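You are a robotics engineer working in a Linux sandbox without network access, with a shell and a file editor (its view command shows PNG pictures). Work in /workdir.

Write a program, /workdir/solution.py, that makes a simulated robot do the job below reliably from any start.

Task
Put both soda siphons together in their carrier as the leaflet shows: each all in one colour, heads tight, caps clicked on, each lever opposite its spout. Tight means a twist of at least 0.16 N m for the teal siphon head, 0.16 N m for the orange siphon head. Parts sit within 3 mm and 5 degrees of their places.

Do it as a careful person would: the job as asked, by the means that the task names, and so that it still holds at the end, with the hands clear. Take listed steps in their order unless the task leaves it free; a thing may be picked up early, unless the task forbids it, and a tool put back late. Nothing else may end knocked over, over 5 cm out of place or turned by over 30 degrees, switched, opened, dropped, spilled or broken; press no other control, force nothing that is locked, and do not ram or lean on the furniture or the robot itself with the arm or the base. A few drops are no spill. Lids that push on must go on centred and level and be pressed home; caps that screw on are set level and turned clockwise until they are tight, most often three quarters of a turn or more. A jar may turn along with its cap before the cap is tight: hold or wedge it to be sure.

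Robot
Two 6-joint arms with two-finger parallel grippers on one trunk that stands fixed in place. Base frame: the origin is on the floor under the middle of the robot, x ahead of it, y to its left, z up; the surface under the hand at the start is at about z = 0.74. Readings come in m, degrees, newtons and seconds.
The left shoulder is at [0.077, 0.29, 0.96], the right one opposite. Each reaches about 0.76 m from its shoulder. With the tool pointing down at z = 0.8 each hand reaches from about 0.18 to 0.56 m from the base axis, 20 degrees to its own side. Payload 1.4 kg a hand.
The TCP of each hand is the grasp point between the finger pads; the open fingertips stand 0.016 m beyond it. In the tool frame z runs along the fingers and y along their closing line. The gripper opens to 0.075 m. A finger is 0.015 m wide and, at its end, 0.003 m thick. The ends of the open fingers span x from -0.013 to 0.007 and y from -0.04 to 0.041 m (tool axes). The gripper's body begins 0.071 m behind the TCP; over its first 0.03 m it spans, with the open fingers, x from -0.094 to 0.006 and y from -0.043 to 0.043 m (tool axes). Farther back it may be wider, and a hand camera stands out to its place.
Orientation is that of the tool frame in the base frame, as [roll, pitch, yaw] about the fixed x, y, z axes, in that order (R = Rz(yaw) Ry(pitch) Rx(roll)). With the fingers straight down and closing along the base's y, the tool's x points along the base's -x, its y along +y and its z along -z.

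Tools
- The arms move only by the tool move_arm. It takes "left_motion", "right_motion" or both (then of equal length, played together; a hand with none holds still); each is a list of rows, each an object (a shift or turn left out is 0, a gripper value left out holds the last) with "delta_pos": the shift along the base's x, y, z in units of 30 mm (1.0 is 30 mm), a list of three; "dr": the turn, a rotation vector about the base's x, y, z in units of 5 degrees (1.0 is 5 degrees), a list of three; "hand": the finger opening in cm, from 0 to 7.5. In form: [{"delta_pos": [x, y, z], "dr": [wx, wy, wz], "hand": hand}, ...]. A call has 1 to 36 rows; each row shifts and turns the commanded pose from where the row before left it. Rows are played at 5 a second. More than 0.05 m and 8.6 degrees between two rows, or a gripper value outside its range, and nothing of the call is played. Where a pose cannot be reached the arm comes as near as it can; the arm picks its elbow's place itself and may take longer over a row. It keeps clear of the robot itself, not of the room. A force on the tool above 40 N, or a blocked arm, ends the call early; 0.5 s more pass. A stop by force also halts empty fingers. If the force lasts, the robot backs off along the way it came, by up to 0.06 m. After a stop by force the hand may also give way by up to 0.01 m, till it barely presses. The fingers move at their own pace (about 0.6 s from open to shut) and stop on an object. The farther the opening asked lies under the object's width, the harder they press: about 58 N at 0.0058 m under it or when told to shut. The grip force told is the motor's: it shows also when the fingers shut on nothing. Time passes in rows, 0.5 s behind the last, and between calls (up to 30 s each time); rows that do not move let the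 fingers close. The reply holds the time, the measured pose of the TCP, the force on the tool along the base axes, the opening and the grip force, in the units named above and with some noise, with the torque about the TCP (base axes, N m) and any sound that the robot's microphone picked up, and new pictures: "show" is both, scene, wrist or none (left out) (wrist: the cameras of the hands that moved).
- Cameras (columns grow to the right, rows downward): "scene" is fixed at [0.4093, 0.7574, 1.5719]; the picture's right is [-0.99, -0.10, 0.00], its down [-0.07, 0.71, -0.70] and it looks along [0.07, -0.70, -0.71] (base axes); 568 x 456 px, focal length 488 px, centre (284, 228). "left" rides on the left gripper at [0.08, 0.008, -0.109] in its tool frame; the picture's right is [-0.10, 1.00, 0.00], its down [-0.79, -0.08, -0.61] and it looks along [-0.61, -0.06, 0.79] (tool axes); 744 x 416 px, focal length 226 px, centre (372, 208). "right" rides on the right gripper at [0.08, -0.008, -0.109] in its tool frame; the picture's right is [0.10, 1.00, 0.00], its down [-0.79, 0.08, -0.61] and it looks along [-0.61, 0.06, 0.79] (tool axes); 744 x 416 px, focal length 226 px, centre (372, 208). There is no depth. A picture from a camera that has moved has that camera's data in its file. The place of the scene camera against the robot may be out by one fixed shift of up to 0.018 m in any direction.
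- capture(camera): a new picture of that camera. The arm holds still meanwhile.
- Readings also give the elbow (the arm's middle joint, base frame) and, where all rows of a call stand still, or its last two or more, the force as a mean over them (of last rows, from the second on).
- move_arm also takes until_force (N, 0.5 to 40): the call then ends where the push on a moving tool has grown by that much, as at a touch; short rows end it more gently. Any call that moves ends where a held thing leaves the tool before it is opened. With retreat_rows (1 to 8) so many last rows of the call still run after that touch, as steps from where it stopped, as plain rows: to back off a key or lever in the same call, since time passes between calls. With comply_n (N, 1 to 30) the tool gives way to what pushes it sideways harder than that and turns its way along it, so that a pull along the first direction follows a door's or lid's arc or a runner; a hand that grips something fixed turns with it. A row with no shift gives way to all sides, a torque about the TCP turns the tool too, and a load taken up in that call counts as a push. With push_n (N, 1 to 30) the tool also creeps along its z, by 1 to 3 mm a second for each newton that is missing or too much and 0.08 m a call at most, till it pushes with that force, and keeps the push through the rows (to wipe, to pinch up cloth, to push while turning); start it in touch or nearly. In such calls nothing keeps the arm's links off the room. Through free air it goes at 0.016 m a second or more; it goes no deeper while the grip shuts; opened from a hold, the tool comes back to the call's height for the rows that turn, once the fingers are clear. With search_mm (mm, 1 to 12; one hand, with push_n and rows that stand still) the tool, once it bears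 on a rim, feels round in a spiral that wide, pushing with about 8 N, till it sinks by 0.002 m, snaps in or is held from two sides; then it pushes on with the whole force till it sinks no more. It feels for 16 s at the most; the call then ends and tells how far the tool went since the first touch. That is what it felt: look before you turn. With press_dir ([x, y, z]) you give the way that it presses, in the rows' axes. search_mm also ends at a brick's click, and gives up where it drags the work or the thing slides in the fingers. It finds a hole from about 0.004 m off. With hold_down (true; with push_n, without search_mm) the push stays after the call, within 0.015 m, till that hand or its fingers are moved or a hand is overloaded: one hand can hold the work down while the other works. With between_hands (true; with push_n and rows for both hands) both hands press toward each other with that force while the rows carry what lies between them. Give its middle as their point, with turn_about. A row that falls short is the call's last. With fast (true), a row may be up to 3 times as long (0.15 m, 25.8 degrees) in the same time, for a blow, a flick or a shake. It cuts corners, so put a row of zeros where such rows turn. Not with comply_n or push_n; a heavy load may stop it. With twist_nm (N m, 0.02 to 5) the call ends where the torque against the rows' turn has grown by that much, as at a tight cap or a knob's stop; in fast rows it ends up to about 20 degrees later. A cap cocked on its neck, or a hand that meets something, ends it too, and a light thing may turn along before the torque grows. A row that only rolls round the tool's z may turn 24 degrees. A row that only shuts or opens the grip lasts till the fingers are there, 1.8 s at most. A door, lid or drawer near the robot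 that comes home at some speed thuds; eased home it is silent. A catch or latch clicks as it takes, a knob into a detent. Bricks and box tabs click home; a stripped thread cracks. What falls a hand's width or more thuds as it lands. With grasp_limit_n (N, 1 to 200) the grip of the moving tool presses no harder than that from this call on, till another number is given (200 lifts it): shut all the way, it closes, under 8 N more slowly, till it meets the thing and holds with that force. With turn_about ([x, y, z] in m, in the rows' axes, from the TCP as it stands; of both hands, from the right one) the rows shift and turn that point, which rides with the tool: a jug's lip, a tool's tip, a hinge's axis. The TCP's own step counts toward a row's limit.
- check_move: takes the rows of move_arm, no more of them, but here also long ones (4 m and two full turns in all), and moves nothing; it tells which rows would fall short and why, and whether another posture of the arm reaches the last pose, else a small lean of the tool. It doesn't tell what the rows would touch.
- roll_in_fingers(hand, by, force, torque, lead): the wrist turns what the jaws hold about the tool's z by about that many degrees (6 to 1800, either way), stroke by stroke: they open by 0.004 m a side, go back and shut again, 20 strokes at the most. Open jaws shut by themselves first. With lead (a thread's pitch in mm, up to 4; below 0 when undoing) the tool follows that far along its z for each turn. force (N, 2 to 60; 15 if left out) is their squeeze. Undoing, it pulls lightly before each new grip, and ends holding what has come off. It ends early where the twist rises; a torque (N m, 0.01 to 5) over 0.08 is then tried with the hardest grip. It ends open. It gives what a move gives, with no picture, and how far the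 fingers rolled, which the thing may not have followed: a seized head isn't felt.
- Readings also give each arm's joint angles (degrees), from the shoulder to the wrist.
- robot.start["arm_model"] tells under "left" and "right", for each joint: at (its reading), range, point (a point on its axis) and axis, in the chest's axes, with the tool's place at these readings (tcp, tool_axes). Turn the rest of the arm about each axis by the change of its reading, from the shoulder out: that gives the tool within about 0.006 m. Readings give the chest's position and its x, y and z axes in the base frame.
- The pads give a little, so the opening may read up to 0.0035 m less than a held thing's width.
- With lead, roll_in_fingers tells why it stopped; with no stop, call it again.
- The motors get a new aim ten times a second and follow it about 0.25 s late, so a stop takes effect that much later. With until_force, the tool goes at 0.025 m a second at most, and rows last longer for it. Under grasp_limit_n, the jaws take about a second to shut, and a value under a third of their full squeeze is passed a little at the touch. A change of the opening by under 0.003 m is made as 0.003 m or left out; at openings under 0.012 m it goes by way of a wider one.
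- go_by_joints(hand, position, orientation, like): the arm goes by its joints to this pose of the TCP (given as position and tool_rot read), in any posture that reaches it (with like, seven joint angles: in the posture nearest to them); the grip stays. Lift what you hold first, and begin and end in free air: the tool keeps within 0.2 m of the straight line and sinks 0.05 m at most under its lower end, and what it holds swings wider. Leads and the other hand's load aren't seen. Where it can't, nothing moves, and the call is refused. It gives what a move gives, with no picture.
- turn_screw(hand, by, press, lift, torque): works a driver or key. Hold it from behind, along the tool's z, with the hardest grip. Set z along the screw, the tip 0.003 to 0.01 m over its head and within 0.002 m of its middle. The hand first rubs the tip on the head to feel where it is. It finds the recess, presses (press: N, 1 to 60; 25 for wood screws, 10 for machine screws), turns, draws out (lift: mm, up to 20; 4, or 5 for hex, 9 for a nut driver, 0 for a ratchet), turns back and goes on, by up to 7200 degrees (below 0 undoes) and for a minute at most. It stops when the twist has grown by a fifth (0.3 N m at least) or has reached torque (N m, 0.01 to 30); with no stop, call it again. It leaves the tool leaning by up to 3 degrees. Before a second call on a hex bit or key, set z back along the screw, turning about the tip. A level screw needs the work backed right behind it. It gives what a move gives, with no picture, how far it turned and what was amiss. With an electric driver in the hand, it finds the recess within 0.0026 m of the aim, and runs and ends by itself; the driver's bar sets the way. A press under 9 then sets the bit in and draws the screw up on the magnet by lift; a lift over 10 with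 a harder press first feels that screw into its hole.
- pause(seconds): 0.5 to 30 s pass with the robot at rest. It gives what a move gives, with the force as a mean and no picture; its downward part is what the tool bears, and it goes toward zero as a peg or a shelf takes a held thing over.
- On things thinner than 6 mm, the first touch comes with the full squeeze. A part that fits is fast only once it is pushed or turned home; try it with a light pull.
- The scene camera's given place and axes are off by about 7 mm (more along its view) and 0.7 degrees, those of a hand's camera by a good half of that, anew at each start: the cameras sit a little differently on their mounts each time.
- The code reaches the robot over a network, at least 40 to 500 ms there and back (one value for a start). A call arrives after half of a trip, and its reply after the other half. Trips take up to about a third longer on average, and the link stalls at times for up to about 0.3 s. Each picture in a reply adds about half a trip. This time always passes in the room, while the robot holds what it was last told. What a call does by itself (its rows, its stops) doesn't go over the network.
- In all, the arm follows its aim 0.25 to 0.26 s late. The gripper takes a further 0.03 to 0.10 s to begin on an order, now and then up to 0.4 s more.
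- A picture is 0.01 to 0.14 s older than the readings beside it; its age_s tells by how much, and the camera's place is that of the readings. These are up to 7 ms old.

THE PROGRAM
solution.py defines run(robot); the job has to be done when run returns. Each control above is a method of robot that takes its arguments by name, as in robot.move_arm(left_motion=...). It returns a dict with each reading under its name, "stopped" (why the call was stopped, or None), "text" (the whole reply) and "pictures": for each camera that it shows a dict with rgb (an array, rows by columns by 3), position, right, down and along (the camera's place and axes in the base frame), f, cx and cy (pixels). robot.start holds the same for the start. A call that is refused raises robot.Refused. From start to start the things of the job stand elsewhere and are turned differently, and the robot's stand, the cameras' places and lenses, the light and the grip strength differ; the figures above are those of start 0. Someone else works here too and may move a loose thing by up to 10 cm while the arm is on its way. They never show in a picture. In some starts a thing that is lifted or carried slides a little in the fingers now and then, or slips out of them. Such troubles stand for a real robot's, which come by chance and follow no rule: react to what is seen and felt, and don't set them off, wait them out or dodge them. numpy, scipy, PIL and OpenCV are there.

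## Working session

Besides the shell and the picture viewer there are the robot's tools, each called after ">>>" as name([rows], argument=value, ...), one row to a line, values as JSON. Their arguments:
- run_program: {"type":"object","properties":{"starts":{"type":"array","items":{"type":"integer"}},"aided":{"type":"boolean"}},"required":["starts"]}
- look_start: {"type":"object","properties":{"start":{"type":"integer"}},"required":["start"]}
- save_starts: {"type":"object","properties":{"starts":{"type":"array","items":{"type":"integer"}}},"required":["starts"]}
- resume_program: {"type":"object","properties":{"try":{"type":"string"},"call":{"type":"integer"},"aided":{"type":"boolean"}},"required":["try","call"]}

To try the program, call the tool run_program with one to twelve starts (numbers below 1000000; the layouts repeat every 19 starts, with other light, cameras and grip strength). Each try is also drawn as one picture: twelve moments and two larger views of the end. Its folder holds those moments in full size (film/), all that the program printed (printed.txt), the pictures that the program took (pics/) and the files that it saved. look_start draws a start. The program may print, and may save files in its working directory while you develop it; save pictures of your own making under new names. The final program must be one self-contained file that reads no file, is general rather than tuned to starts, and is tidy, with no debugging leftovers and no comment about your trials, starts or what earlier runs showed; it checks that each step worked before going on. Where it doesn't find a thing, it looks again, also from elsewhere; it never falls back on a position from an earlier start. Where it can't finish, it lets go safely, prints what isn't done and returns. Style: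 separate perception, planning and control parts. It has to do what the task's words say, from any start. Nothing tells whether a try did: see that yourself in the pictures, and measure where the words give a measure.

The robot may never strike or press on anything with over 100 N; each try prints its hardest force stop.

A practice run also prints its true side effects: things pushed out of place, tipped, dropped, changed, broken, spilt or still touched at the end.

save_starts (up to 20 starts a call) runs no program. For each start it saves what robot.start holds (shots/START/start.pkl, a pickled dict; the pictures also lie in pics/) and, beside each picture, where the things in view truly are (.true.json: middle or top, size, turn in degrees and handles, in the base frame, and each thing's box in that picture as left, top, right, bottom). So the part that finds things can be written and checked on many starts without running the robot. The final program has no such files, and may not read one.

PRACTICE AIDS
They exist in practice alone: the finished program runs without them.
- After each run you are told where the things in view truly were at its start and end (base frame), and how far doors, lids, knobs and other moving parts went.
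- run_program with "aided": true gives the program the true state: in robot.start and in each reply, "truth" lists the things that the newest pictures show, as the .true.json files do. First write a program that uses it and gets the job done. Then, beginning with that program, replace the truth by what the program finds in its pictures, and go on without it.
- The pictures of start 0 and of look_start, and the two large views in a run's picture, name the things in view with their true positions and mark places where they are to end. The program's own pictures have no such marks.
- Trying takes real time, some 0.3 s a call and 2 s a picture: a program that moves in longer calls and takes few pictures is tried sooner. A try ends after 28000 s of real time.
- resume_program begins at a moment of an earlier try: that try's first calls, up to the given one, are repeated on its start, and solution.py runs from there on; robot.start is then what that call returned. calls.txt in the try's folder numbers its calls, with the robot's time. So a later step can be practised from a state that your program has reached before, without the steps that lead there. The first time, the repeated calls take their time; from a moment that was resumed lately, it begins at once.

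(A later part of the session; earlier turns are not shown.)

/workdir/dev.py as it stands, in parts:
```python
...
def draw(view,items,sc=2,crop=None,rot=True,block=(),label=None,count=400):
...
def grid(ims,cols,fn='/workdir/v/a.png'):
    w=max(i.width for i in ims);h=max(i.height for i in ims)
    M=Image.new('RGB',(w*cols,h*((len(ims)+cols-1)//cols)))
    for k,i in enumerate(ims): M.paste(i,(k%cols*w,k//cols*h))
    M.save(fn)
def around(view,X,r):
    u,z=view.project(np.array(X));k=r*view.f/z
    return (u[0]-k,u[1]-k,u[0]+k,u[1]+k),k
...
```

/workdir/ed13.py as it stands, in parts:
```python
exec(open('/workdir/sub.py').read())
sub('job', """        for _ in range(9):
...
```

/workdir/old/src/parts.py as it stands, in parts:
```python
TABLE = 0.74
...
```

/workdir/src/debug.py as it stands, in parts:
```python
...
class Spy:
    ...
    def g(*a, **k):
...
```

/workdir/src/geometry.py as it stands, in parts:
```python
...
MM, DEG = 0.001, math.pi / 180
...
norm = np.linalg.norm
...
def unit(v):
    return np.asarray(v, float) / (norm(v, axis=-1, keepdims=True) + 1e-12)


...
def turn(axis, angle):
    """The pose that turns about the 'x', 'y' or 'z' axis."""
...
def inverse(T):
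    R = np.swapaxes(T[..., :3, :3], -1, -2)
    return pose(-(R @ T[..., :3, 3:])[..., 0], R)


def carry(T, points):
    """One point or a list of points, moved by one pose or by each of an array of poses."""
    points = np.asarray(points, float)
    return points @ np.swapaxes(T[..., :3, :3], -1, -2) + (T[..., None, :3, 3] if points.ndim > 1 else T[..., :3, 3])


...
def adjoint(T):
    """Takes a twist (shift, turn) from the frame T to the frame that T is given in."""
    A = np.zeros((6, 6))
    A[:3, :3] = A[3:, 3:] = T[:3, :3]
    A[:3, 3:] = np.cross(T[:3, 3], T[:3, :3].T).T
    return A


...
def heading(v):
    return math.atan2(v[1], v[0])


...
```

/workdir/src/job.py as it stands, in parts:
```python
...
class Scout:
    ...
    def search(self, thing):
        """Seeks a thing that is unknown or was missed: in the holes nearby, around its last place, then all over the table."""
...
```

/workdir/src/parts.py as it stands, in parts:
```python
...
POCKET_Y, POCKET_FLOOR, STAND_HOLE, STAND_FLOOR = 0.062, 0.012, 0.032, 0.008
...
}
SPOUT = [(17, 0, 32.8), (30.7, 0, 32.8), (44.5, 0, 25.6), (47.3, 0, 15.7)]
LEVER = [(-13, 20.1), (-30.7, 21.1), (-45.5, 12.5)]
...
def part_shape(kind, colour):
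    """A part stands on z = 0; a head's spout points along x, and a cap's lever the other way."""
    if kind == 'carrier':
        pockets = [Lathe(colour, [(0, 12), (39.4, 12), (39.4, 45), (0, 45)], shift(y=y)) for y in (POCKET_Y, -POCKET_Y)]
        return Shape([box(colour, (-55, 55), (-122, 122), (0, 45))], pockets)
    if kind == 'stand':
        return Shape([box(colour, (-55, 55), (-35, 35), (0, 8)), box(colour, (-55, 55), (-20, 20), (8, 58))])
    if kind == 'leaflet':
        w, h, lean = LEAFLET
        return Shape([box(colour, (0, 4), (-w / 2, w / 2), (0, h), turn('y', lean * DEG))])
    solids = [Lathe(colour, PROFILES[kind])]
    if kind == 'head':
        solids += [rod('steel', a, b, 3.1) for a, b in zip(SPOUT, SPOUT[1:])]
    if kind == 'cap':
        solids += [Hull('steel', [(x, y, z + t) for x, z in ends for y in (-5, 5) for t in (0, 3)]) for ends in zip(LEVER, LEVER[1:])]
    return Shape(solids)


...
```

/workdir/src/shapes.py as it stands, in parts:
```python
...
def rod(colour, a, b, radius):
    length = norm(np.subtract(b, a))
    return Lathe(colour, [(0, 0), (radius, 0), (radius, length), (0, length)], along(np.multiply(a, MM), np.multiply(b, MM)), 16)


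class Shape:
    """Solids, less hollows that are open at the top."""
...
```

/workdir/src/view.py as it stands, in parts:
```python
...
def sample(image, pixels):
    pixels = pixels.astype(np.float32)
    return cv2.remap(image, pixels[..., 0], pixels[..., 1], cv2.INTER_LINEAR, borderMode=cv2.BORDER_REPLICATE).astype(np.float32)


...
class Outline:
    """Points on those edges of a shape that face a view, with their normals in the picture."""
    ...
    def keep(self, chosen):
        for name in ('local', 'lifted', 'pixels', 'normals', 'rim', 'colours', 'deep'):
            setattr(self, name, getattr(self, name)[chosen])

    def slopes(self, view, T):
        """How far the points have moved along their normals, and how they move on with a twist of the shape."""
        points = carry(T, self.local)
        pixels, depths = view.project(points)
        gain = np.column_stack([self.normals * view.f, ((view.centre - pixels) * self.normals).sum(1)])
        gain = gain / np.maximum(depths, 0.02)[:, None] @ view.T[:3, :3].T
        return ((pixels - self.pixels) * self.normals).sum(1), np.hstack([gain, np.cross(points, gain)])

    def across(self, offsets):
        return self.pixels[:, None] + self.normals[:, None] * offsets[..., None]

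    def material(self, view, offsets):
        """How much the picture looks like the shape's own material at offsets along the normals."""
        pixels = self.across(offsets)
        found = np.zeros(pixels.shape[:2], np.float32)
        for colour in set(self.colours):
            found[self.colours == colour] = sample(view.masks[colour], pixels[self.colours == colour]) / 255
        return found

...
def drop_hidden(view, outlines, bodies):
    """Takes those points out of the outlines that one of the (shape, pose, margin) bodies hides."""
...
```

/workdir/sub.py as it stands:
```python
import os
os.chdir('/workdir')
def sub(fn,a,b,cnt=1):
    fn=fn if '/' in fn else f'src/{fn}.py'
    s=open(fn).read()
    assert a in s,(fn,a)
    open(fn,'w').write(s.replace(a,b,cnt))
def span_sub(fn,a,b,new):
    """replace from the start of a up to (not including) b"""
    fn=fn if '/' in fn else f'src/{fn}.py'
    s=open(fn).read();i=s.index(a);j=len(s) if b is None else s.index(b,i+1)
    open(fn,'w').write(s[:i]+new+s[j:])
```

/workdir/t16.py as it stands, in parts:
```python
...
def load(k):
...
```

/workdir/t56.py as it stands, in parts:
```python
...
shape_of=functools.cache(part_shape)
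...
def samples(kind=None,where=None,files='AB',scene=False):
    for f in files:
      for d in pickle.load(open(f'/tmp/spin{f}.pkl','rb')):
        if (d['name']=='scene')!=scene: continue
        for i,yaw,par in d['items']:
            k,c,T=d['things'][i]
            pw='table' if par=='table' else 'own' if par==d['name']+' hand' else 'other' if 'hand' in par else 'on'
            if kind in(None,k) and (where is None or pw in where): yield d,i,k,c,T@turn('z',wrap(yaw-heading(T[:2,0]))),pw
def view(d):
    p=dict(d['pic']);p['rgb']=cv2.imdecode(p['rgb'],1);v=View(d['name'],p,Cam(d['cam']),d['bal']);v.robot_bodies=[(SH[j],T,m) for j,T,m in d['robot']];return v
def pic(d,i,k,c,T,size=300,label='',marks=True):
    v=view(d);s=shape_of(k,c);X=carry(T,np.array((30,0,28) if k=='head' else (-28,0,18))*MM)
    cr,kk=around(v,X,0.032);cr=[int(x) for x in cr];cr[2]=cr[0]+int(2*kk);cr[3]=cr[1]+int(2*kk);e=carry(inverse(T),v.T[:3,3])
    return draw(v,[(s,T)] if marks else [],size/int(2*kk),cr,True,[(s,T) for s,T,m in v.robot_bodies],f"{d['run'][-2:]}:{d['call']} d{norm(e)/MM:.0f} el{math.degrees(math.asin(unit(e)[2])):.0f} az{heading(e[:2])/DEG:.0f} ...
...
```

View /workdir/v/a.png

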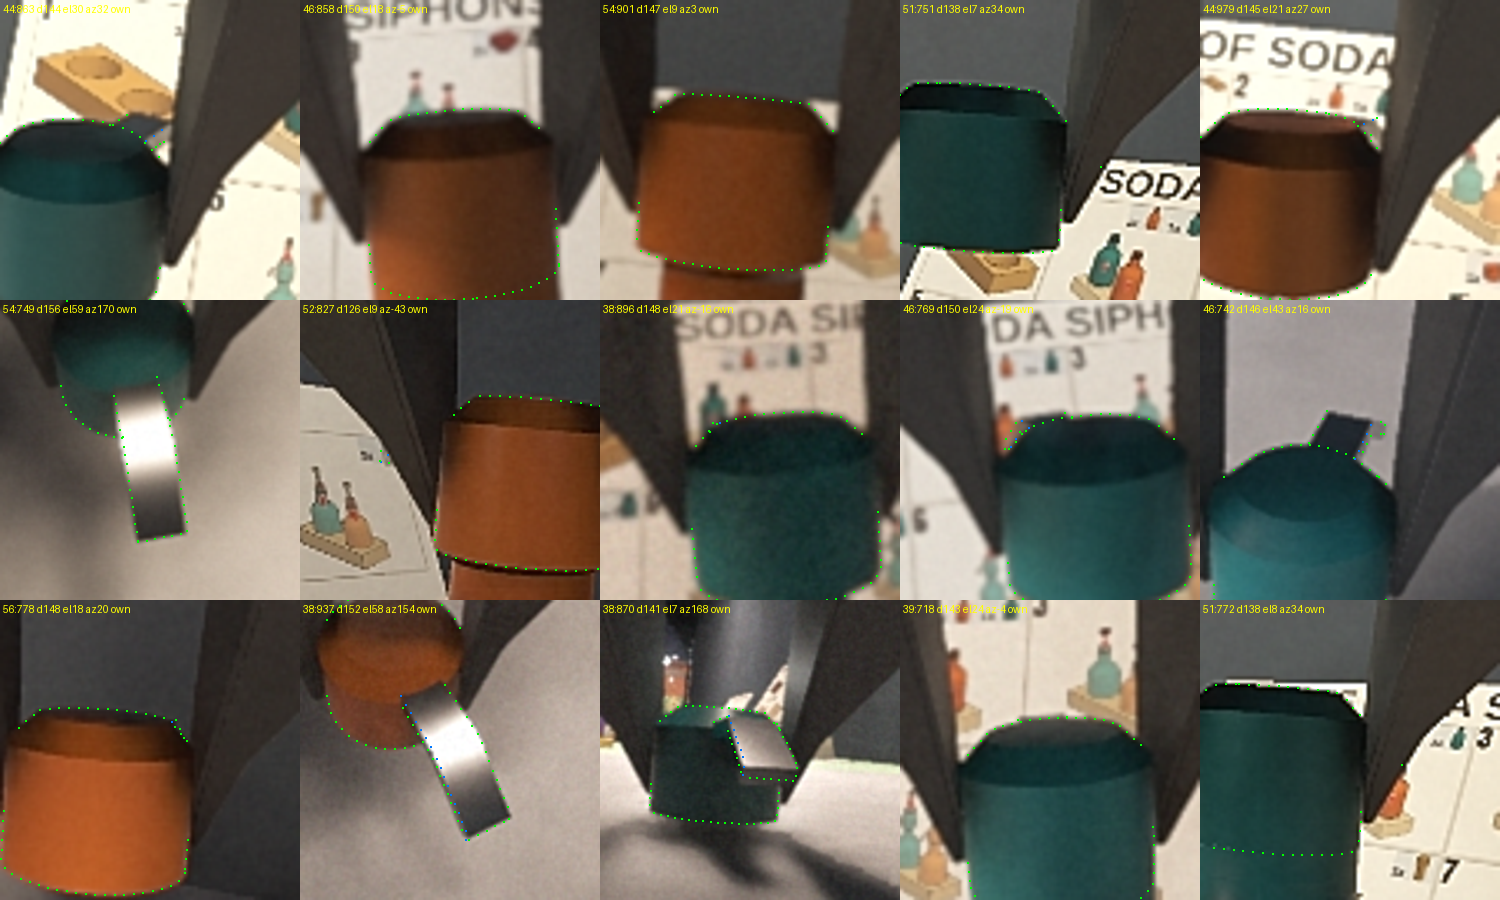

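```bash
cd /workdir && python3 - <<'EOF'
exec(open('/workdir/t56.py').read().split('if __na'+'me__')[0])
S=[s for s in samples('head',['on']) if (lambda e: norm(e)<0.3 and unit(e)[2]>0.55)(carry(inverse(s[4]),s[0]['cam'][:3,3]))];print(len(S));rng=np.random.default_rng(1)
grid([pic(*S[j][:5],label=S[j][5]) for j in rng.choice(len(S),15,replace=False)],5)
EOF
```

```text
354
```

View /workdir/v/a.png

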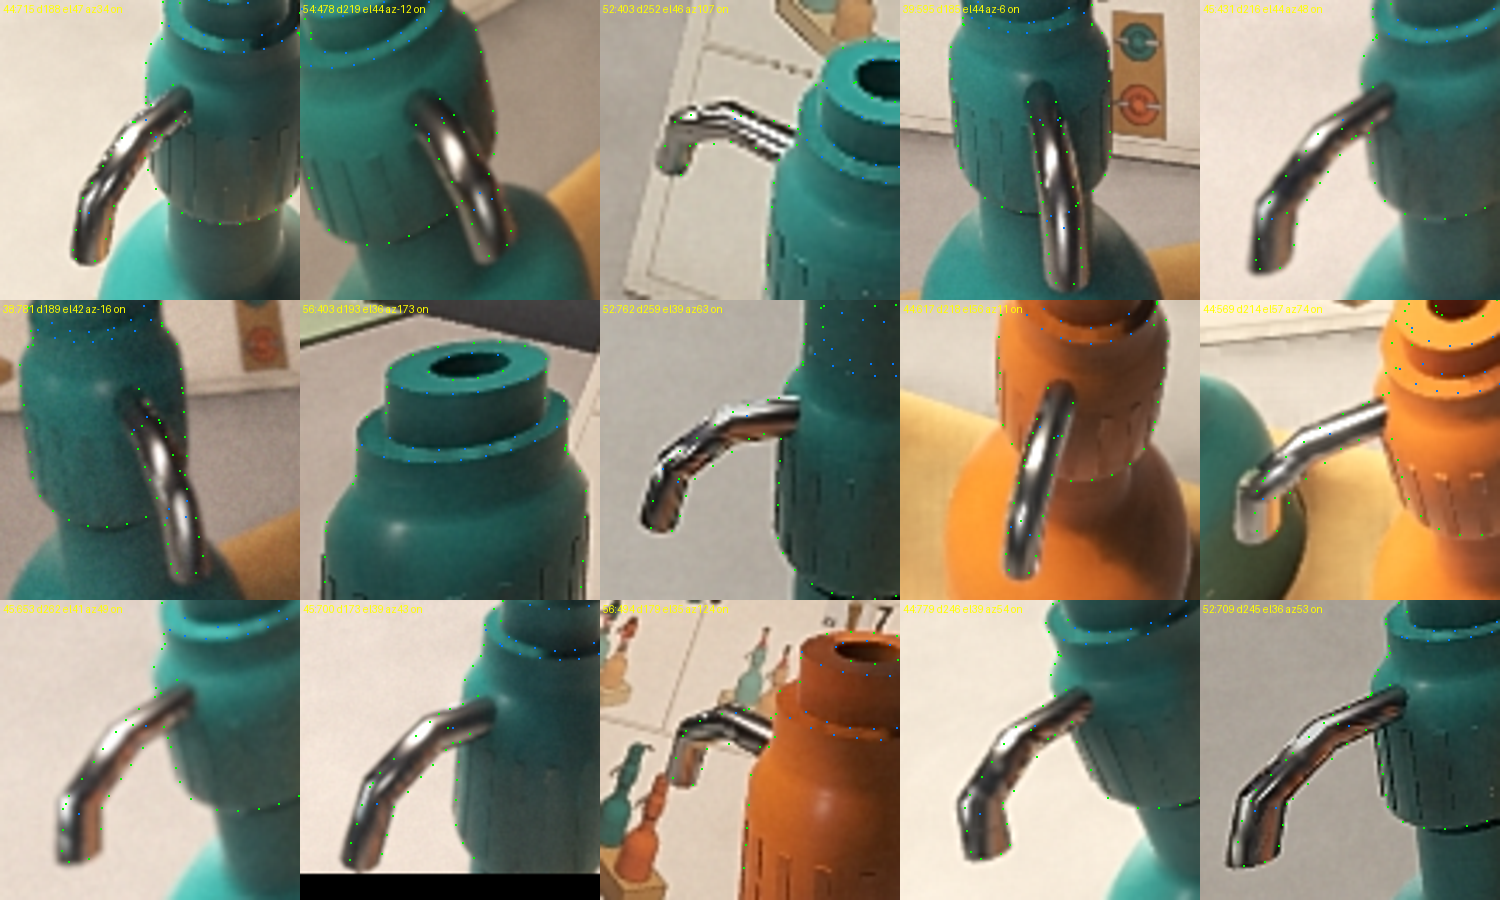

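```bash
cd /workdir && cat > t57.py <<'EOF'
"""profiles along the metal's rim, from a start that is off by a known spin"""
exec(open('/workdir/t56.py').read().split('if __na'+'me__')[0])
OFF=np.arange(-12,12.01,0.25);out=[];rng=np.random.default_rng(0);last=None
for d,i,k,c,T,pw in samples(files=sys.argv[1]):
    e=carry(inverse(T),d['cam'][:3,3])
    if norm(e)>0.36: continue
    if d is not last: v=view(d);last=d
    s=shape_of(k,c);metal,body=Shape(s.solids[1:]),Shape(s.solids[:1]);off=rng.uniform(-2,2)*DEG;T0=T@turn('z',off)
    o=Outline(v,metal,T0,80);drop_hidden(v,[o],[(body,T0,0),*[(shape_of(a,b),X,0) for j,(a,b,X) in d['things'].items() if j!=i],*v.robot_bodies]);o.keep(o.rim)
    if len(o)<6: continue
    sl=o.slopes(v,T0)[1]@adjoint(T0)
    tang=o.normals[:,None,::-1]*[1,-1]
    strips=sum(sample(v.rgb,o.across(OFF)+tang*t) for t in(-1,0,1))/3
    out.append(dict(id=(d['run'][-2:],d['call'],k,c,pw),e=e,off=off,sl=sl,strips=strips.astype(np.float16),grey=o.material(v,OFF).astype(np.float16),sp=o.spacing,local=o.local))
pickle.dump(out,open(f'/tmp/prof{sys.argv[1]}.pkl','wb'));print(len(out))
EOF
(python3 t57.py A & python3 t57.py B; wait)
cat > t58.py <<'EOF'
import pickle,numpy as np,math
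from scipy import ndimage
DEG=math.pi/180;norm=np.linalg.norm
S=pickle.load(open('/tmp/profA.pkl','rb'))+pickle.load(open('/tmp/profB.pkl','rb'));OFF=np.arange(-12,12.01,0.25)
def contrast(s,sig=0.65):
    ch=4*ndimage.gaussian_filter1d(s['strips'].astype(np.float32),sig*4,axis=1,order=1,mode='nearest');g=ch.mean(2,keepdims=True)
    return np.sqrt(((ch-g)**2).sum(2)+0.5*g[...,0]**2)
sh=lambda a,px:np.roll(a,-int(px*4),1)
def A(s): return np.minimum(ndimage.maximum_filter1d(contrast(s),13)/12,1)*(0.3+0.7*sh(s['grey'],-2))
def B(s,k=10,out=2.5,w=0.7):
    c=contrast(s);c=c/(c+k);return c-w*sh(c,out)
def C(s,sig=0.5,out=0.0,k=8):
    c=contrast(s);pk=(c>=sh(c,.25))&(c>sh(c,-.25));p=pk*c/(c+k);p=ndimage.gaussian_filter1d(p,sig*4,axis=1)*sig*10
    cc=c/(c+k);return p-out*sh(cc,2.5)
def Dd(s,k=12,a=2.0):
    # the outermost change: unlike the backdrop just inside, like it just outside
    x=ndimage.gaussian_filter1d(s['strips'].astype(np.float32),1.2,axis=1)
    dif=lambda p,q:(lambda d:d/(d+k))(norm(sh(x,p)-sh(x,q),axis=2))
    return dif(-0.75,0.75)-dif(0.75,2.25)
SP=np.arange(-8,8.01,0.25)*DEG
def est(s,F):
    f=F(s);idx=(s['sl'][:,5:6]*SP-OFF[0])*4
    sc=s['sp']*ndimage.map_coordinates(f,[np.arange(len(f))[:,None]+0*idx,idx.clip(12,84)],order=1).sum(0)
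    return sc
def info(s): return math.sqrt((s['sp']*(s['sl'][:,5]*DEG)**2).sum())
def report(name,F,temp=1.0):
    rows=[]
    for s in S:
        sc=est(s,F);w=np.exp((sc-sc.max())/temp);m=np.average(SP,weights=w);rows.append(((m+s['off'])/DEG,info(s),s['id'][2]=='head',math.sqrt(np.average((SP-m)**2,weights=w))/DEG))
    R=np.array(rows);line=f'{name:16s}'
    for head in(1,0):
        for lo,hi in((1.5,3),(3,5),(5,99)):
            e=abs(R[(R[:,2]==head)&(R[:,1]>lo)&(R[:,1]<=hi),0]);line+=f' |{len(e):3d} {np.median(e):.2f} {np.percentile(e,90):.2f} {np.percentile(e,99):.1f}'
    print(line);return R
if __name__=='__main__':
    report('A',A,3)
    for k in(5,10,20):
        for w in(0,0.5,1): report(f'B {k} {w}',lambda s:B(s,k,2.5,w))
    for o in(0,.5,1):report(f'C {o}',lambda s:C(s,0.5,o))
    for k in(6,12,30):report(f'D {k}',lambda s:Dd(s,k))
EOF
python3 t58.py
```

```text
724
1015
A                |120 2.81 5.52 7.6 |243 2.41 5.90 8.2 |818 0.96 2.92 5.1 |168 1.20 2.90 5.1 |101 1.12 2.66 3.7 | 90 0.52 1.72 3.6
B 5 0            |120 2.50 6.28 9.0 |243 1.62 5.63 7.5 |818 1.10 2.98 6.0 |168 1.48 3.60 6.0 |101 1.09 3.43 4.2 | 90 0.48 1.49 3.4
B 5 0.5          |120 2.61 7.02 9.4 |243 1.83 5.62 7.8 |818 1.54 3.71 6.5 |168 1.33 4.19 6.3 |101 1.00 3.09 4.0 | 90 0.47 1.36 3.9
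B 5 1            |120 3.03 7.93 9.6 |243 1.98 6.18 7.9 |818 2.18 4.85 8.9 |168 1.34 4.80 6.9 |101 1.10 3.56 5.9 | 90 0.44 1.48 6.8
B 10 0           |120 2.52 6.31 9.1 |243 1.63 5.61 7.6 |818 1.10 2.94 5.9 |168 1.43 3.91 6.3 |101 1.09 3.15 4.1 | 90 0.47 1.47 3.6
B 10 0.5         |120 2.76 6.79 9.5 |243 1.74 5.84 7.7 |818 1.48 3.63 6.9 |168 1.28 4.15 6.7 |101 0.99 3.37 3.9 | 90 0.46 1.38 4.1
B 10 1           |120 3.34 7.87 9.6 |243 1.84 5.95 8.3 |818 2.03 4.82 8.9 |168 1.30 5.03 7.0 |101 1.06 3.40 6.4 | 90 0.46 1.37 6.4
B 20 0           |120 2.34 6.20 9.1 |243 1.62 5.53 7.4 |818 1.09 2.87 5.8 |168 1.32 3.59 6.1 |101 1.04 3.27 4.0 | 90 0.47 1.45 3.8
B 20 0.5         |120 2.77 6.39 9.3 |243 1.77 5.44 7.7 |818 1.40 3.73 7.1 |168 1.26 4.31 6.5 |101 0.99 3.26 3.9 | 90 0.45 1.36 4.1
B 20 1           |120 3.41 7.56 9.6 |243 1.85 5.62 8.3 |818 1.94 4.77 8.0 |168 1.27 4.62 7.3 |101 1.04 3.35 6.3 | 90 0.43 1.32 4.3
C 0              |120 2.28 6.73 8.8 |243 1.99 5.79 7.4 |818 1.15 3.40 7.6 |168 1.01 4.15 7.2 |101 0.93 3.20 4.2 | 90 0.45 1.25 7.0
C 0.5            |120 2.37 7.53 9.0 |243 2.02 6.20 8.2 |818 1.48 4.15 8.1 |168 1.03 4.48 7.9 |101 0.96 3.35 5.9 | 90 0.42 1.23 7.6
C 1              |120 2.95 8.08 9.6 |243 2.48 6.42 8.3 |818 2.43 6.40 8.9 |168 1.27 5.36 8.2 |101 0.96 3.93 7.8 | 90 0.43 1.42 7.5
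D 6              |120 2.30 6.68 8.7 |243 3.00 7.64 9.1 |818 2.47 5.70 8.4 |168 2.11 5.89 7.6 |101 1.37 6.08 8.6 | 90 0.86 3.20 4.4
D 12             |120 1.86 7.28 8.9 |243 2.86 7.40 8.8 |818 2.39 5.76 8.6 |168 1.89 5.96 7.6 |101 1.41 5.86 8.7 | 90 0.70 2.95 4.4
D 30             |120 2.09 7.88 9.4 |243 2.51 7.23 8.5 |818 2.26 5.33 8.5 |168 1.65 5.80 7.2 |101 0.95 5.38 7.6 | 90 0.62 2.96 4.2
```

```bash
cd /workdir && python3 - <<'EOF'
exec(open('/workdir/t58.py').read().split('if __na'+'me__')[0])
R=report('A',A,3);R2=report('B',lambda s:B(s,20,2.5,0))
az=np.array([math.atan2(s['e'][1],s['e'][0])/DEG for s in S]);el=np.array([math.asin(s['e'][2]/norm(s['e']))/DEG for s in S]);dist=np.array([norm(s['e']) for s in S])
for head in(1,0):
  print('head' if head else 'cap')
  for lo,hi in((-20,20),(20,35),(35,50),(50,90)):
    line=f'el{lo:3d}'
    for a in range(-180,180,30):
        m=(R[:,2]==head)&(el>lo)&(el<=hi)&(abs((az-a+180)%360-180)<15)&(R[:,1]>2)&(dist<0.3)
        line+=f' |{a}:{m.sum()} {np.median(R2[m,0]):.1f}±{np.std(R2[m,0]):.1f}' if m.sum()>3 else ''
    print(line)
run=np.array([s['id'][0] for s in S]);col=np.array([s['id'][3] for s in S])
for r in sorted(set(run)):
    print(r,[f'{m.sum()} {np.median(R2[m,0]):.1f}±{np.std(R2[m,0]):.1f}' for c in('teal','orange') for h in(1,0) for m in[(run==r)&(col==c)&(R[:,2]==h)&(abs(abs(az)-180*(1-h))<25)&(R[:,1]>4)] if m.any()])
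EOF
```

```text
A                |120 2.81 5.52 7.6 |243 2.41 5.90 8.2 |818 0.96 2.92 5.1 |168 1.20 2.90 5.1 |101 1.12 2.66 3.7 | 90 0.52 1.72 3.6
B                |120 2.34 6.20 9.1 |243 1.62 5.53 7.4 |818 1.09 2.87 5.8 |168 1.32 3.59 6.1 |101 1.04 3.27 4.0 | 90 0.47 1.45 3.8
head
el-20 |-150:12 -1.4±1.0 |-120:40 -1.7±1.9 |-90:20 -3.5±2.0 |-60:40 3.1±3.2 |-30:47 1.7±2.0 |0:27 0.1±0.9 |30:48 -1.1±2.3 |60:113 -2.0±4.2 |90:17 1.7±3.2 |120:70 1.6±1.9 |150:17 0.0±1.8
el 20 |-90:6 0.0±3.5 |-60:81 0.7±1.5 |-30:32 1.2±1.5 |0:6 0.3±0.8 |30:48 -0.4±1.4 |60:111 -0.8±1.2 |120:33 1.6±1.5
el 35 |-60:21 0.4±1.3 |-30:59 0.3±1.6 |0:44 0.1±1.3 |30:118 -0.6±0.9 |60:35 -1.0±1.2 |120:5 2.0±0.9
el 50 |0:4 -0.6±0.2 |30:26 -0.5±0.5
cap
el-20 |-180:5 0.4±1.1 |-30:4 -1.8±1.0 |30:15 0.2±1.4 |60:6 -0.9±2.4
el 20 |-180:8 -0.1±0.4 |-150:10 0.2±0.7 |-90:7 3.8±0.6 |-60:7 1.5±1.0 |-30:17 -0.8±1.1 |0:11 0.2±0.4 |30:35 0.2±2.7 |60:9 -2.3±2.4 |90:4 -4.1±0.4 |120:4 -1.5±0.3 |150:11 -1.2±0.7
el 35 |-180:7 -0.4±0.4 |-150:5 -0.3±0.8 |-90:6 1.7±0.2 |-30:4 -0.4±0.9 |0:18 -0.2±0.4 |30:14 -0.6±1.2 |120:6 -1.0±1.4
el 50 |-180:6 -0.1±0.2 |-60:4 1.4±0.5 |0:9 0.6±0.7 |60:4 -1.1±1.0 |120:6 -0.7±0.9 |150:12 0.2±0.4
38 ['19 -1.6±1.1', '6 0.4±1.0', '14 0.9±1.1', '4 0.3±0.3']
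39 ['15 1.6±1.0', '21 1.0±0.7', '3 0.0±0.2']
44 ['1 -1.3±0.0', '15 -0.4±0.7']
45 ['1 1.6±0.0', '19 -0.8±0.7', '6 -0.1±0.2']
46 ['20 -0.7±1.4', '17 1.0±0.9']
51 ['6 -0.1±2.2', '15 -1.1±1.1', '14 -0.3±0.4']
52 ['11 0.0±0.7', '1 0.2±0.0', '24 -0.5±2.1']
54 ['16 0.7±1.1', '7 -0.1±0.2', '10 0.1±0.9', '4 -0.1±0.3']
56 ['14 0.6±0.7', '19 -0.1±0.9']
```

```bash
cd /workdir && cat > t59.py <<'EOF'
exec(open('/workdir/t58.py').read().split('if __na'+'me__')[0])
import itertools
def gather(kind):
    F,SL,L,O,PX=[],[],[],[],[]
    for s in S:
        if s['id'][2]!=kind or norm(s['e'])>0.27: continue
        f=B(s,15,2.5,0.2);F.append(f*s['sp']);SL.append(s['sl']);L.append(s['local']);O.append(-s['sl'][:,5]*s['off']);PX.append(np.full(len(f),226/norm(s['e'])))
    return [np.concatenate(x) for x in(F,SL,L,O,PX)]
def score(F,o): return ndimage.map_coordinates(F,[np.arange(len(F)),((o+12)*4).clip(12,84)],order=1).sum()
g=np.arange(-1.5,1.51,0.15)*1e-3
F,SL,L,O,PX=gather('head')
ang=np.degrees(np.arctan2(L[:,0]-0.024,L[:,2]-0.012))
for lo,hi in((-30,-5),(-5,15),(15,35),(35,55),(55,70),(70,80),(80,99)):
    m=(ang>lo)&(ang<=hi);f,sl,o,px=F[m],SL[m],O[m],PX[m];n=np.array([np.sin((lo+hi)/2*DEG),np.cos((lo+hi)/2*DEG)])
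    b=max(((score(f,o+(sl[:,0]*n[0]+sl[:,2]*n[1])*dn+px*dr),dn,dr) for dn in g for dr in g[5:-5]))
    print('head',lo,hi,m.sum(),np.round(L[m].mean(0)*1e3,1),'outward %.2f radius %.2f'%(b[1]*1e3,b[2]*1e3),'gain %.3f'%(b[0]/score(f,o)))
F,SL,L,O,PX=gather('cap')
lev=np.array([(-45.5,12.5),(-30.7,21.1),(-13,20.1)])*1e-3;top=L[:,2]-np.interp(L[:,0],*lev.T)>0.0015
for name,sel in(('top',top),('bottom',~top)):
  for lo,hi in((-46,-45.4),(-45.4,-40),(-40,-35),(-35,-30),(-30,-25),(-25,-20),(-20,-13)):
    m=sel&(L[:,0]*1e3>lo)&(L[:,0]*1e3<=hi);f,sl,o,l=F[m],SL[m],O[m],L[m]
    if m.sum()<30: continue
    b=max(((score(f,o+sl[:,2]*dz+(sl[:,0] if lo==-46 else sl[:,1]*np.sign(l[:,1]))*dy),dz,dy) for dz in g*1.5 for dy in g*1.5))
    print('cap',name,lo,hi,m.sum(),np.round(l.mean(0)*1e3,1),'dz %.2f dy(dx) %.2f'%(b[1]*1e3,b[2]*1e3),'gain %.3f'%(b[0]/score(f,o)))
EOF
python3 t59.py; python3 - <<'EOF'
exec(open('/workdir/t56.py').read().split('if __na'+'me__')[0])
def ok(s):
    e=carry(inverse(s[4]),s[0]['cam'][:3,3]);return norm(e)<0.24 and abs(abs(heading(e[:2]))-100*DEG)<45*DEG
S=[s for s in samples('cap') if ok(s)];print(len(S));rng=np.random.default_rng(1)
grid([pic(*S[j][:5],label=S[j][5],size=375) for j in rng.choice(len(S),12,replace=False)],4)
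EOF
```

```text
head -30 -5 3864 [20.2 -0.1 33.8] outward -1.05 radius 0.60 gain 1.166
head -5 15 9394 [26.  -0.  33.2] outward -0.45 radius 0.75 gain 1.113
head 15 35 17637 [32.5  0.  32.5] outward 1.35 radius 0.75 gain 1.067
head 35 55 14423 [40.6 -0.  28. ] outward 1.50 radius 0.75 gain 1.387
head 55 70 14310 [45.1  0.  23.7] outward 0.60 radius 0.75 gain 1.142
head 70 80 6679 [46.9  0.  18.1] outward 0.60 radius 0.75 gain 1.207
head 80 99 6402 [47.4 -0.  15.7] outward 0.60 radius -0.00 gain 1.053
cap top -46 -45.4 788 [-45.5   0.5  15.2] dz -0.68 dy(dx) -0.45 gain 1.062
cap top -45.4 -40 890 [-42.7   0.3  17.1] dz -0.23 dy(dx) -0.00 gain 1.018
cap top -40 -35 833 [-37.5   0.2  20.1] dz -0.23 dy(dx) -0.00 gain 1.020
cap top -35 -30 847 [-32.6  -0.   23. ] dz -0.45 dy(dx) 0.22 gain 1.031
cap top -30 -25 901 [-27.6  -1.8  23.9] dz -0.23 dy(dx) -0.00 gain 1.003
cap top -25 -20 856 [-22.5  -1.9  23.6] dz -0.00 dy(dx) -0.00 gain 1.000
cap top -20 -13 674 [-17.5  -1.6  23.4] dz -0.00 dy(dx) -0.00 gain 1.000
cap bottom -46 -45.4 1556 [-45.5   0.2  12.6] dz -1.13 dy(dx) 0.90 gain 1.322
cap bottom -45.4 -40 851 [-42.7  -0.4  14.1] dz -2.02 dy(dx) -0.23 gain 1.898
cap bottom -40 -35 791 [-37.5  -0.3  17.2] dz -2.02 dy(dx) -0.23 gain 1.875
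cap bottom -35 -30 796 [-32.5  -0.2  20. ] dz -1.58 dy(dx) -0.00 gain 1.694
cap bottom -30 -25 835 [-27.6   2.   20.9] dz -1.13 dy(dx) -0.00 gain 1.385
cap bottom -25 -20 781 [-22.5   2.1  20.6] dz -1.13 dy(dx) -0.23 gain 1.392
cap bottom -20 -13 438 [-18.1   2.   20.4] dz -1.13 dy(dx) -0.23 gain 1.290
58
```

View /workdir/v/a.png

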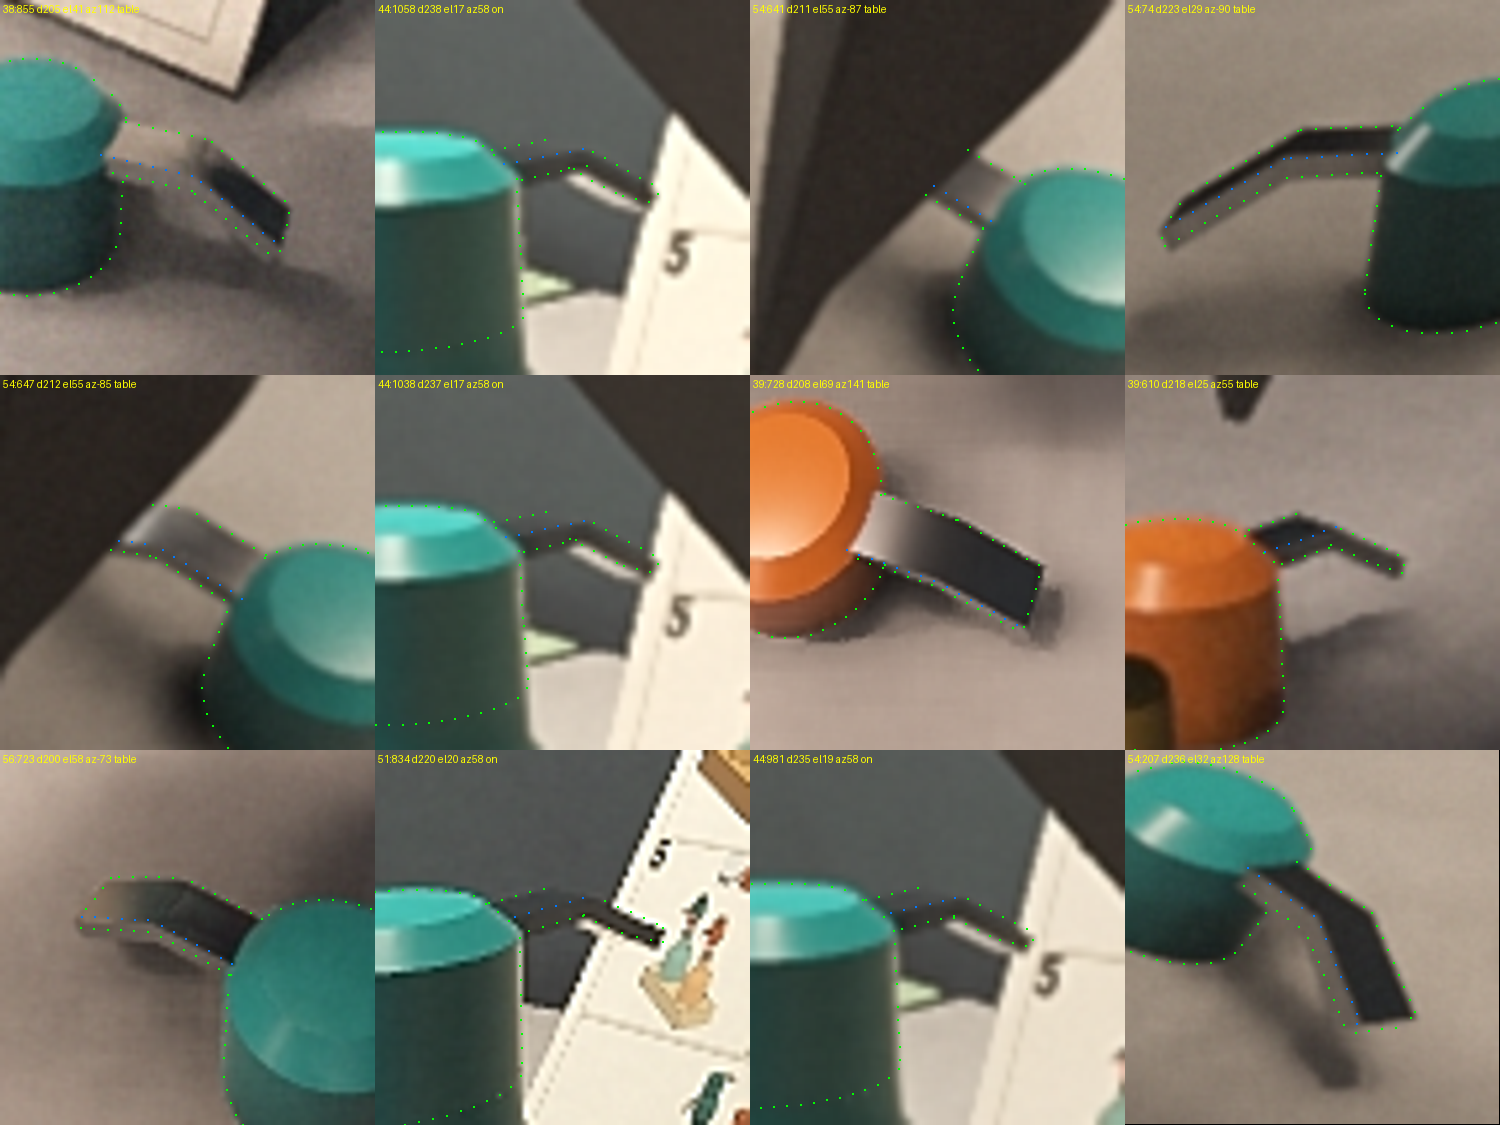

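```bash
cd /workdir && python3 - <<'EOF'
exec(open('/workdir/t56.py').read().split('if __na'+'me__')[0])
def ok(s):
    e=carry(inverse(s[4]),s[0]['cam'][:3,3]);return norm(e)<0.22 and abs(abs(heading(e[:2]))-90*DEG)<35*DEG and s[0]['call']>600
S=[s for s in samples('head') if ok(s)];print(len(S));rng=np.random.default_rng(1)
def pic2(d,i,k,c,T,size=375):
    v=view(d);s=shape_of(k,c);X=carry(T,np.array((34,0,26))*MM)
    cr,kk=around(v,X,0.022);cr=[int(x) for x in cr];cr[2]=cr[0]+int(2*kk);cr[3]=cr[1]+int(2*kk);e=carry(inverse(T),v.T[:3,3])
    return draw(v,[(s,T)],size/int(2*kk),cr,True,[(s,T) for s,T,m in v.robot_bodies],f"{d['run'][-2:]}:{d['call']} d{norm(e)/MM:.0f} el{math.degrees(math.asin(unit(e)[2])):.0f} az{heading(e[:2])/DEG:.0f}",count=600)
grid([pic2(*S[j][:5]) for j in rng.choice(len(S),12,replace=False)],4)
EOF
```

```text
19
```

View /workdir/v/a.png

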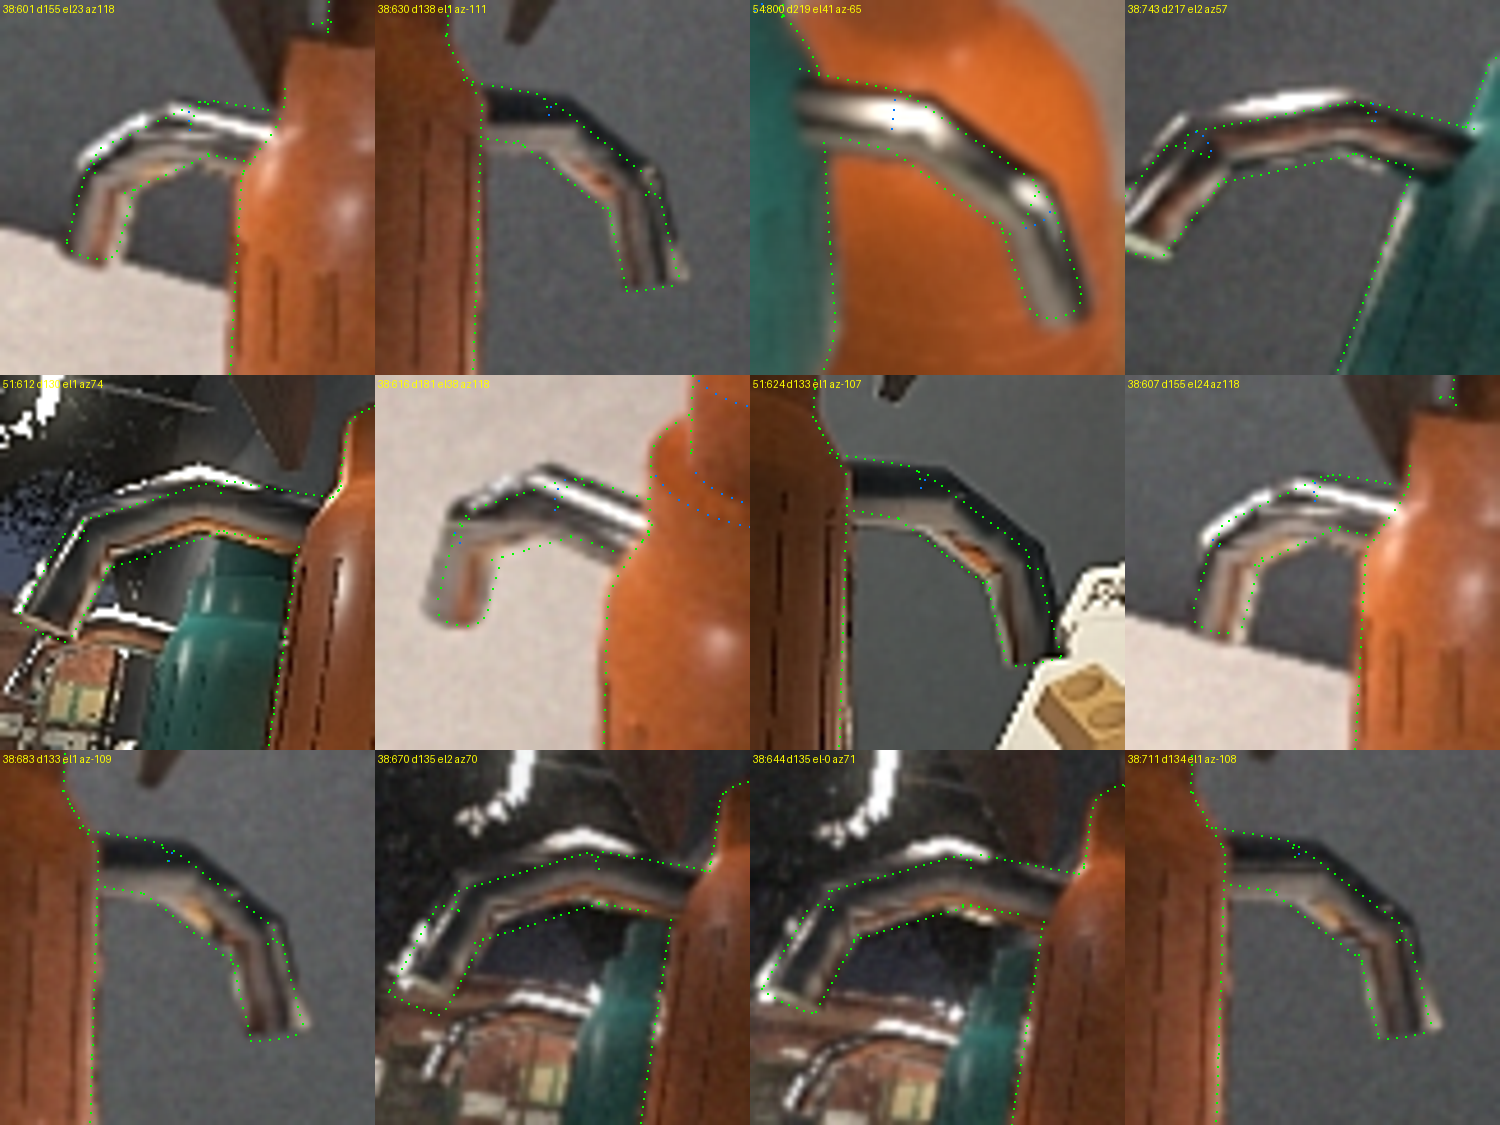

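```bash
cd /workdir && exec 2>&1; python3 - <<'EOF'
exec(open('/workdir/sub.py').read())
sub('parts',"SPOUT = [(17, 0, 32.8), (30.7, 0, 32.8), (44.5, 0, 25.6), (47.3, 0, 15.7)]","SPOUT = [(17, 0, 31.3), (32.5, 0, 34), (45, 0, 27), (48, 0, 16)]")
sub('parts',"rod('steel', a, b, 3.1)","rod('steel', a, b, 3.5)")
sub('t57.py'.join(['./','']),";o.keep(o.rim)","\n    if k=='head': o.keep(o.rim)")
sub('./t57.py',"local=o.local","local=o.local,rim=o.rim")
sub('./t57.py',"if d is not last","if k=='head' and d['things'][i][2][2,3]>TABLE+POCKET_FLOOR+0.148: continue\n    if d is not last")
EOF
(python3 t57.py A & python3 t57.py B; wait)
cat > t60.py <<'EOF'
exec(open('/workdir/t59.py').read().split('g=np.arange')[0])
from scipy.optimize import minimize
import re
SPOUT=eval(re.search(r'SPOUT = (.*)',open('/workdir/src/parts.py').read())[1]);N=np.array(SPOUT)[:,[0,2]]*1e-3
F,SL,L,O,PX=gather('head');P=L[:,[0,2]]
ts=np.array([np.clip((P-a)@(b-a)/((b-a)@(b-a)),0,1) for a,b in zip(N,N[1:])]);ds=np.array([norm(P-a-t[:,None]*(b-a),axis=1) for a,b,t in zip(N,N[1:],ts)]);k=ds.argmin(0);t=ts[k,np.arange(len(k))]
W=np.zeros((len(k),4));W[np.arange(len(k)),k]=1-t;W[np.arange(len(k)),k+1]=t
J=np.column_stack([W[:,1:]*SL[:,:1],W*SL[:,2:3],PX])*1e-3
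for sm in(3,0.01):
    G=ndimage.gaussian_filter1d(F,sm,axis=1);r=minimize(lambda x:-score(G,O+J@x)/len(F),np.zeros(8),method='Powell',options=dict(xtol=0.02,ftol=1e-4));print(np.round(r.x,2),r.fun,-score(G,O)/len(F))
EOF
python3 t60.py; python3 - <<'EOF'
exec(open('/workdir/t58.py').read().split('if __na'+'me__')[0])
report('A',A,3)
for k in(10,30):
    for w in(0,0.3): report(f'B {k} {w}',lambda s:B(s,k,2.5,w))
report('C',C)
EOF
```

```text
620
900
[ 0.51 -0.49 -0.1  -0.17 -0.85  0.39  0.19  0.33] -1.042908293235793 -1.01180620635925
[ 0.69 -0.44 -0.08 -0.17 -0.84  0.24  0.26  0.44] -1.1169657153255497 -1.0667523743306486
A                | 90 2.74 4.71 6.1 |156 1.64 4.04 5.8 |700 0.88 2.69 4.1 |133 1.34 2.75 5.2 |134 1.41 3.33 6.0 |118 0.64 2.05 3.7
B 10 0           | 90 1.40 4.77 8.0 |156 1.08 3.00 4.3 |700 0.64 1.69 4.4 |133 1.45 3.25 6.7 |134 0.86 2.59 5.6 |118 0.43 1.37 2.0
B 10 0.3         | 90 1.40 4.40 7.7 |156 0.90 3.12 4.8 |700 0.62 1.68 4.3 |133 1.30 3.76 6.8 |134 0.86 2.96 6.5 |118 0.44 1.17 2.6
B 30 0           | 90 1.53 4.99 8.0 |156 0.99 3.50 5.9 |700 0.63 1.80 4.8 |133 1.27 2.99 6.3 |134 0.82 2.47 4.2 |118 0.39 1.29 2.8
B 30 0.3         | 90 1.18 4.33 7.8 |156 0.88 3.40 6.1 |700 0.61 1.80 4.6 |133 1.25 3.42 6.5 |134 0.79 2.74 5.6 |118 0.42 1.15 3.0
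C                | 90 0.82 5.37 6.7 |156 0.77 3.11 6.9 |700 0.60 1.72 5.1 |133 1.08 3.56 6.8 |134 0.65 2.07 5.6 |118 0.37 1.00 1.4
```

```bash
cd /workdir && exec 2>&1; python3 - <<'EOF'
exec(open('/workdir/sub.py').read())
sub('parts',"SPOUT = [(17, 0, 31.3), (32.5, 0, 34), (45, 0, 27), (48, 0, 16)]","SPOUT = [(17, 0, 31.1), (33, 0, 33.4), (44.6, 0, 27.3), (48, 0, 16.2)]")
sub('parts',"rod('steel', a, b, 3.5)","rod('steel', a, b, 3.7)")
EOF
cat > t61.py <<'EOF'
"""full-circle profiles for a subset of samples"""
exec(open('/workdir/t56.py').read().split('if __na'+'me__')[0])
OFF=np.arange(-7,7.01,0.5);out=[];rng=np.random.default_rng(0);last=None
for d,i,k,c,T,pw in samples(files=sys.argv[1]):
    e=carry(inverse(T),d['cam'][:3,3])
    if norm(e)>0.33 or k=='head' and (d['things'][i][2][2,3]>TABLE+POCKET_FLOOR+0.148 or rng.random()>0.5): continue
    if d is not last: v=view(d);last=d
    s=shape_of(k,c);metal,body=Shape(s.solids[1:]),Shape(s.solids[:1]);spins=(np.arange(-180,180,8)+rng.uniform(-4,4))*DEG
    O=[Outline(v,metal,T@turn('z',a),50) for a in spins];drop_hidden(v,O,[(body,T,0),*[(shape_of(a,b),X,0) for j,(a,b,X) in d['things'].items() if j!=i],*v.robot_bodies]);P=[]
    for o,a in zip(O,spins):
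        if k=='head': o.keep(o.rim)
        if not len(o): P.append(None);continue
        T0=T@turn('z',a);sl=o.slopes(v,T0)[1]@adjoint(T0)
        P.append(dict(sl=sl[:,[2,5]].astype(np.float32),c=o.contrast(v,OFF).astype(np.float16),grey=o.material(v,OFF).astype(np.float16),sp=o.spacing,rim=o.rim))
    out.append(dict(id=(d['run'][-2:],d['call'],k,c,pw),e=e,spins=spins,P=P,yaw=heading(T[:2,0])))
pickle.dump(out,open(f'/tmp/full{sys.argv[1]}.pkl','wb'));print(len(out))
EOF
time (python3 t61.py A & python3 t61.py B; wait); ls -la /tmp/full*
```

```text
440
655

real	0m53.193s
user	1m24.520s
sys	0m3.238s
-rw-r--r-- 1 agent agent 112897599 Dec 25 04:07 /tmp/fullA.pkl
-rw-r--r-- 1 agent agent  76977478 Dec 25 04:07 /tmp/fullB.pkl
```

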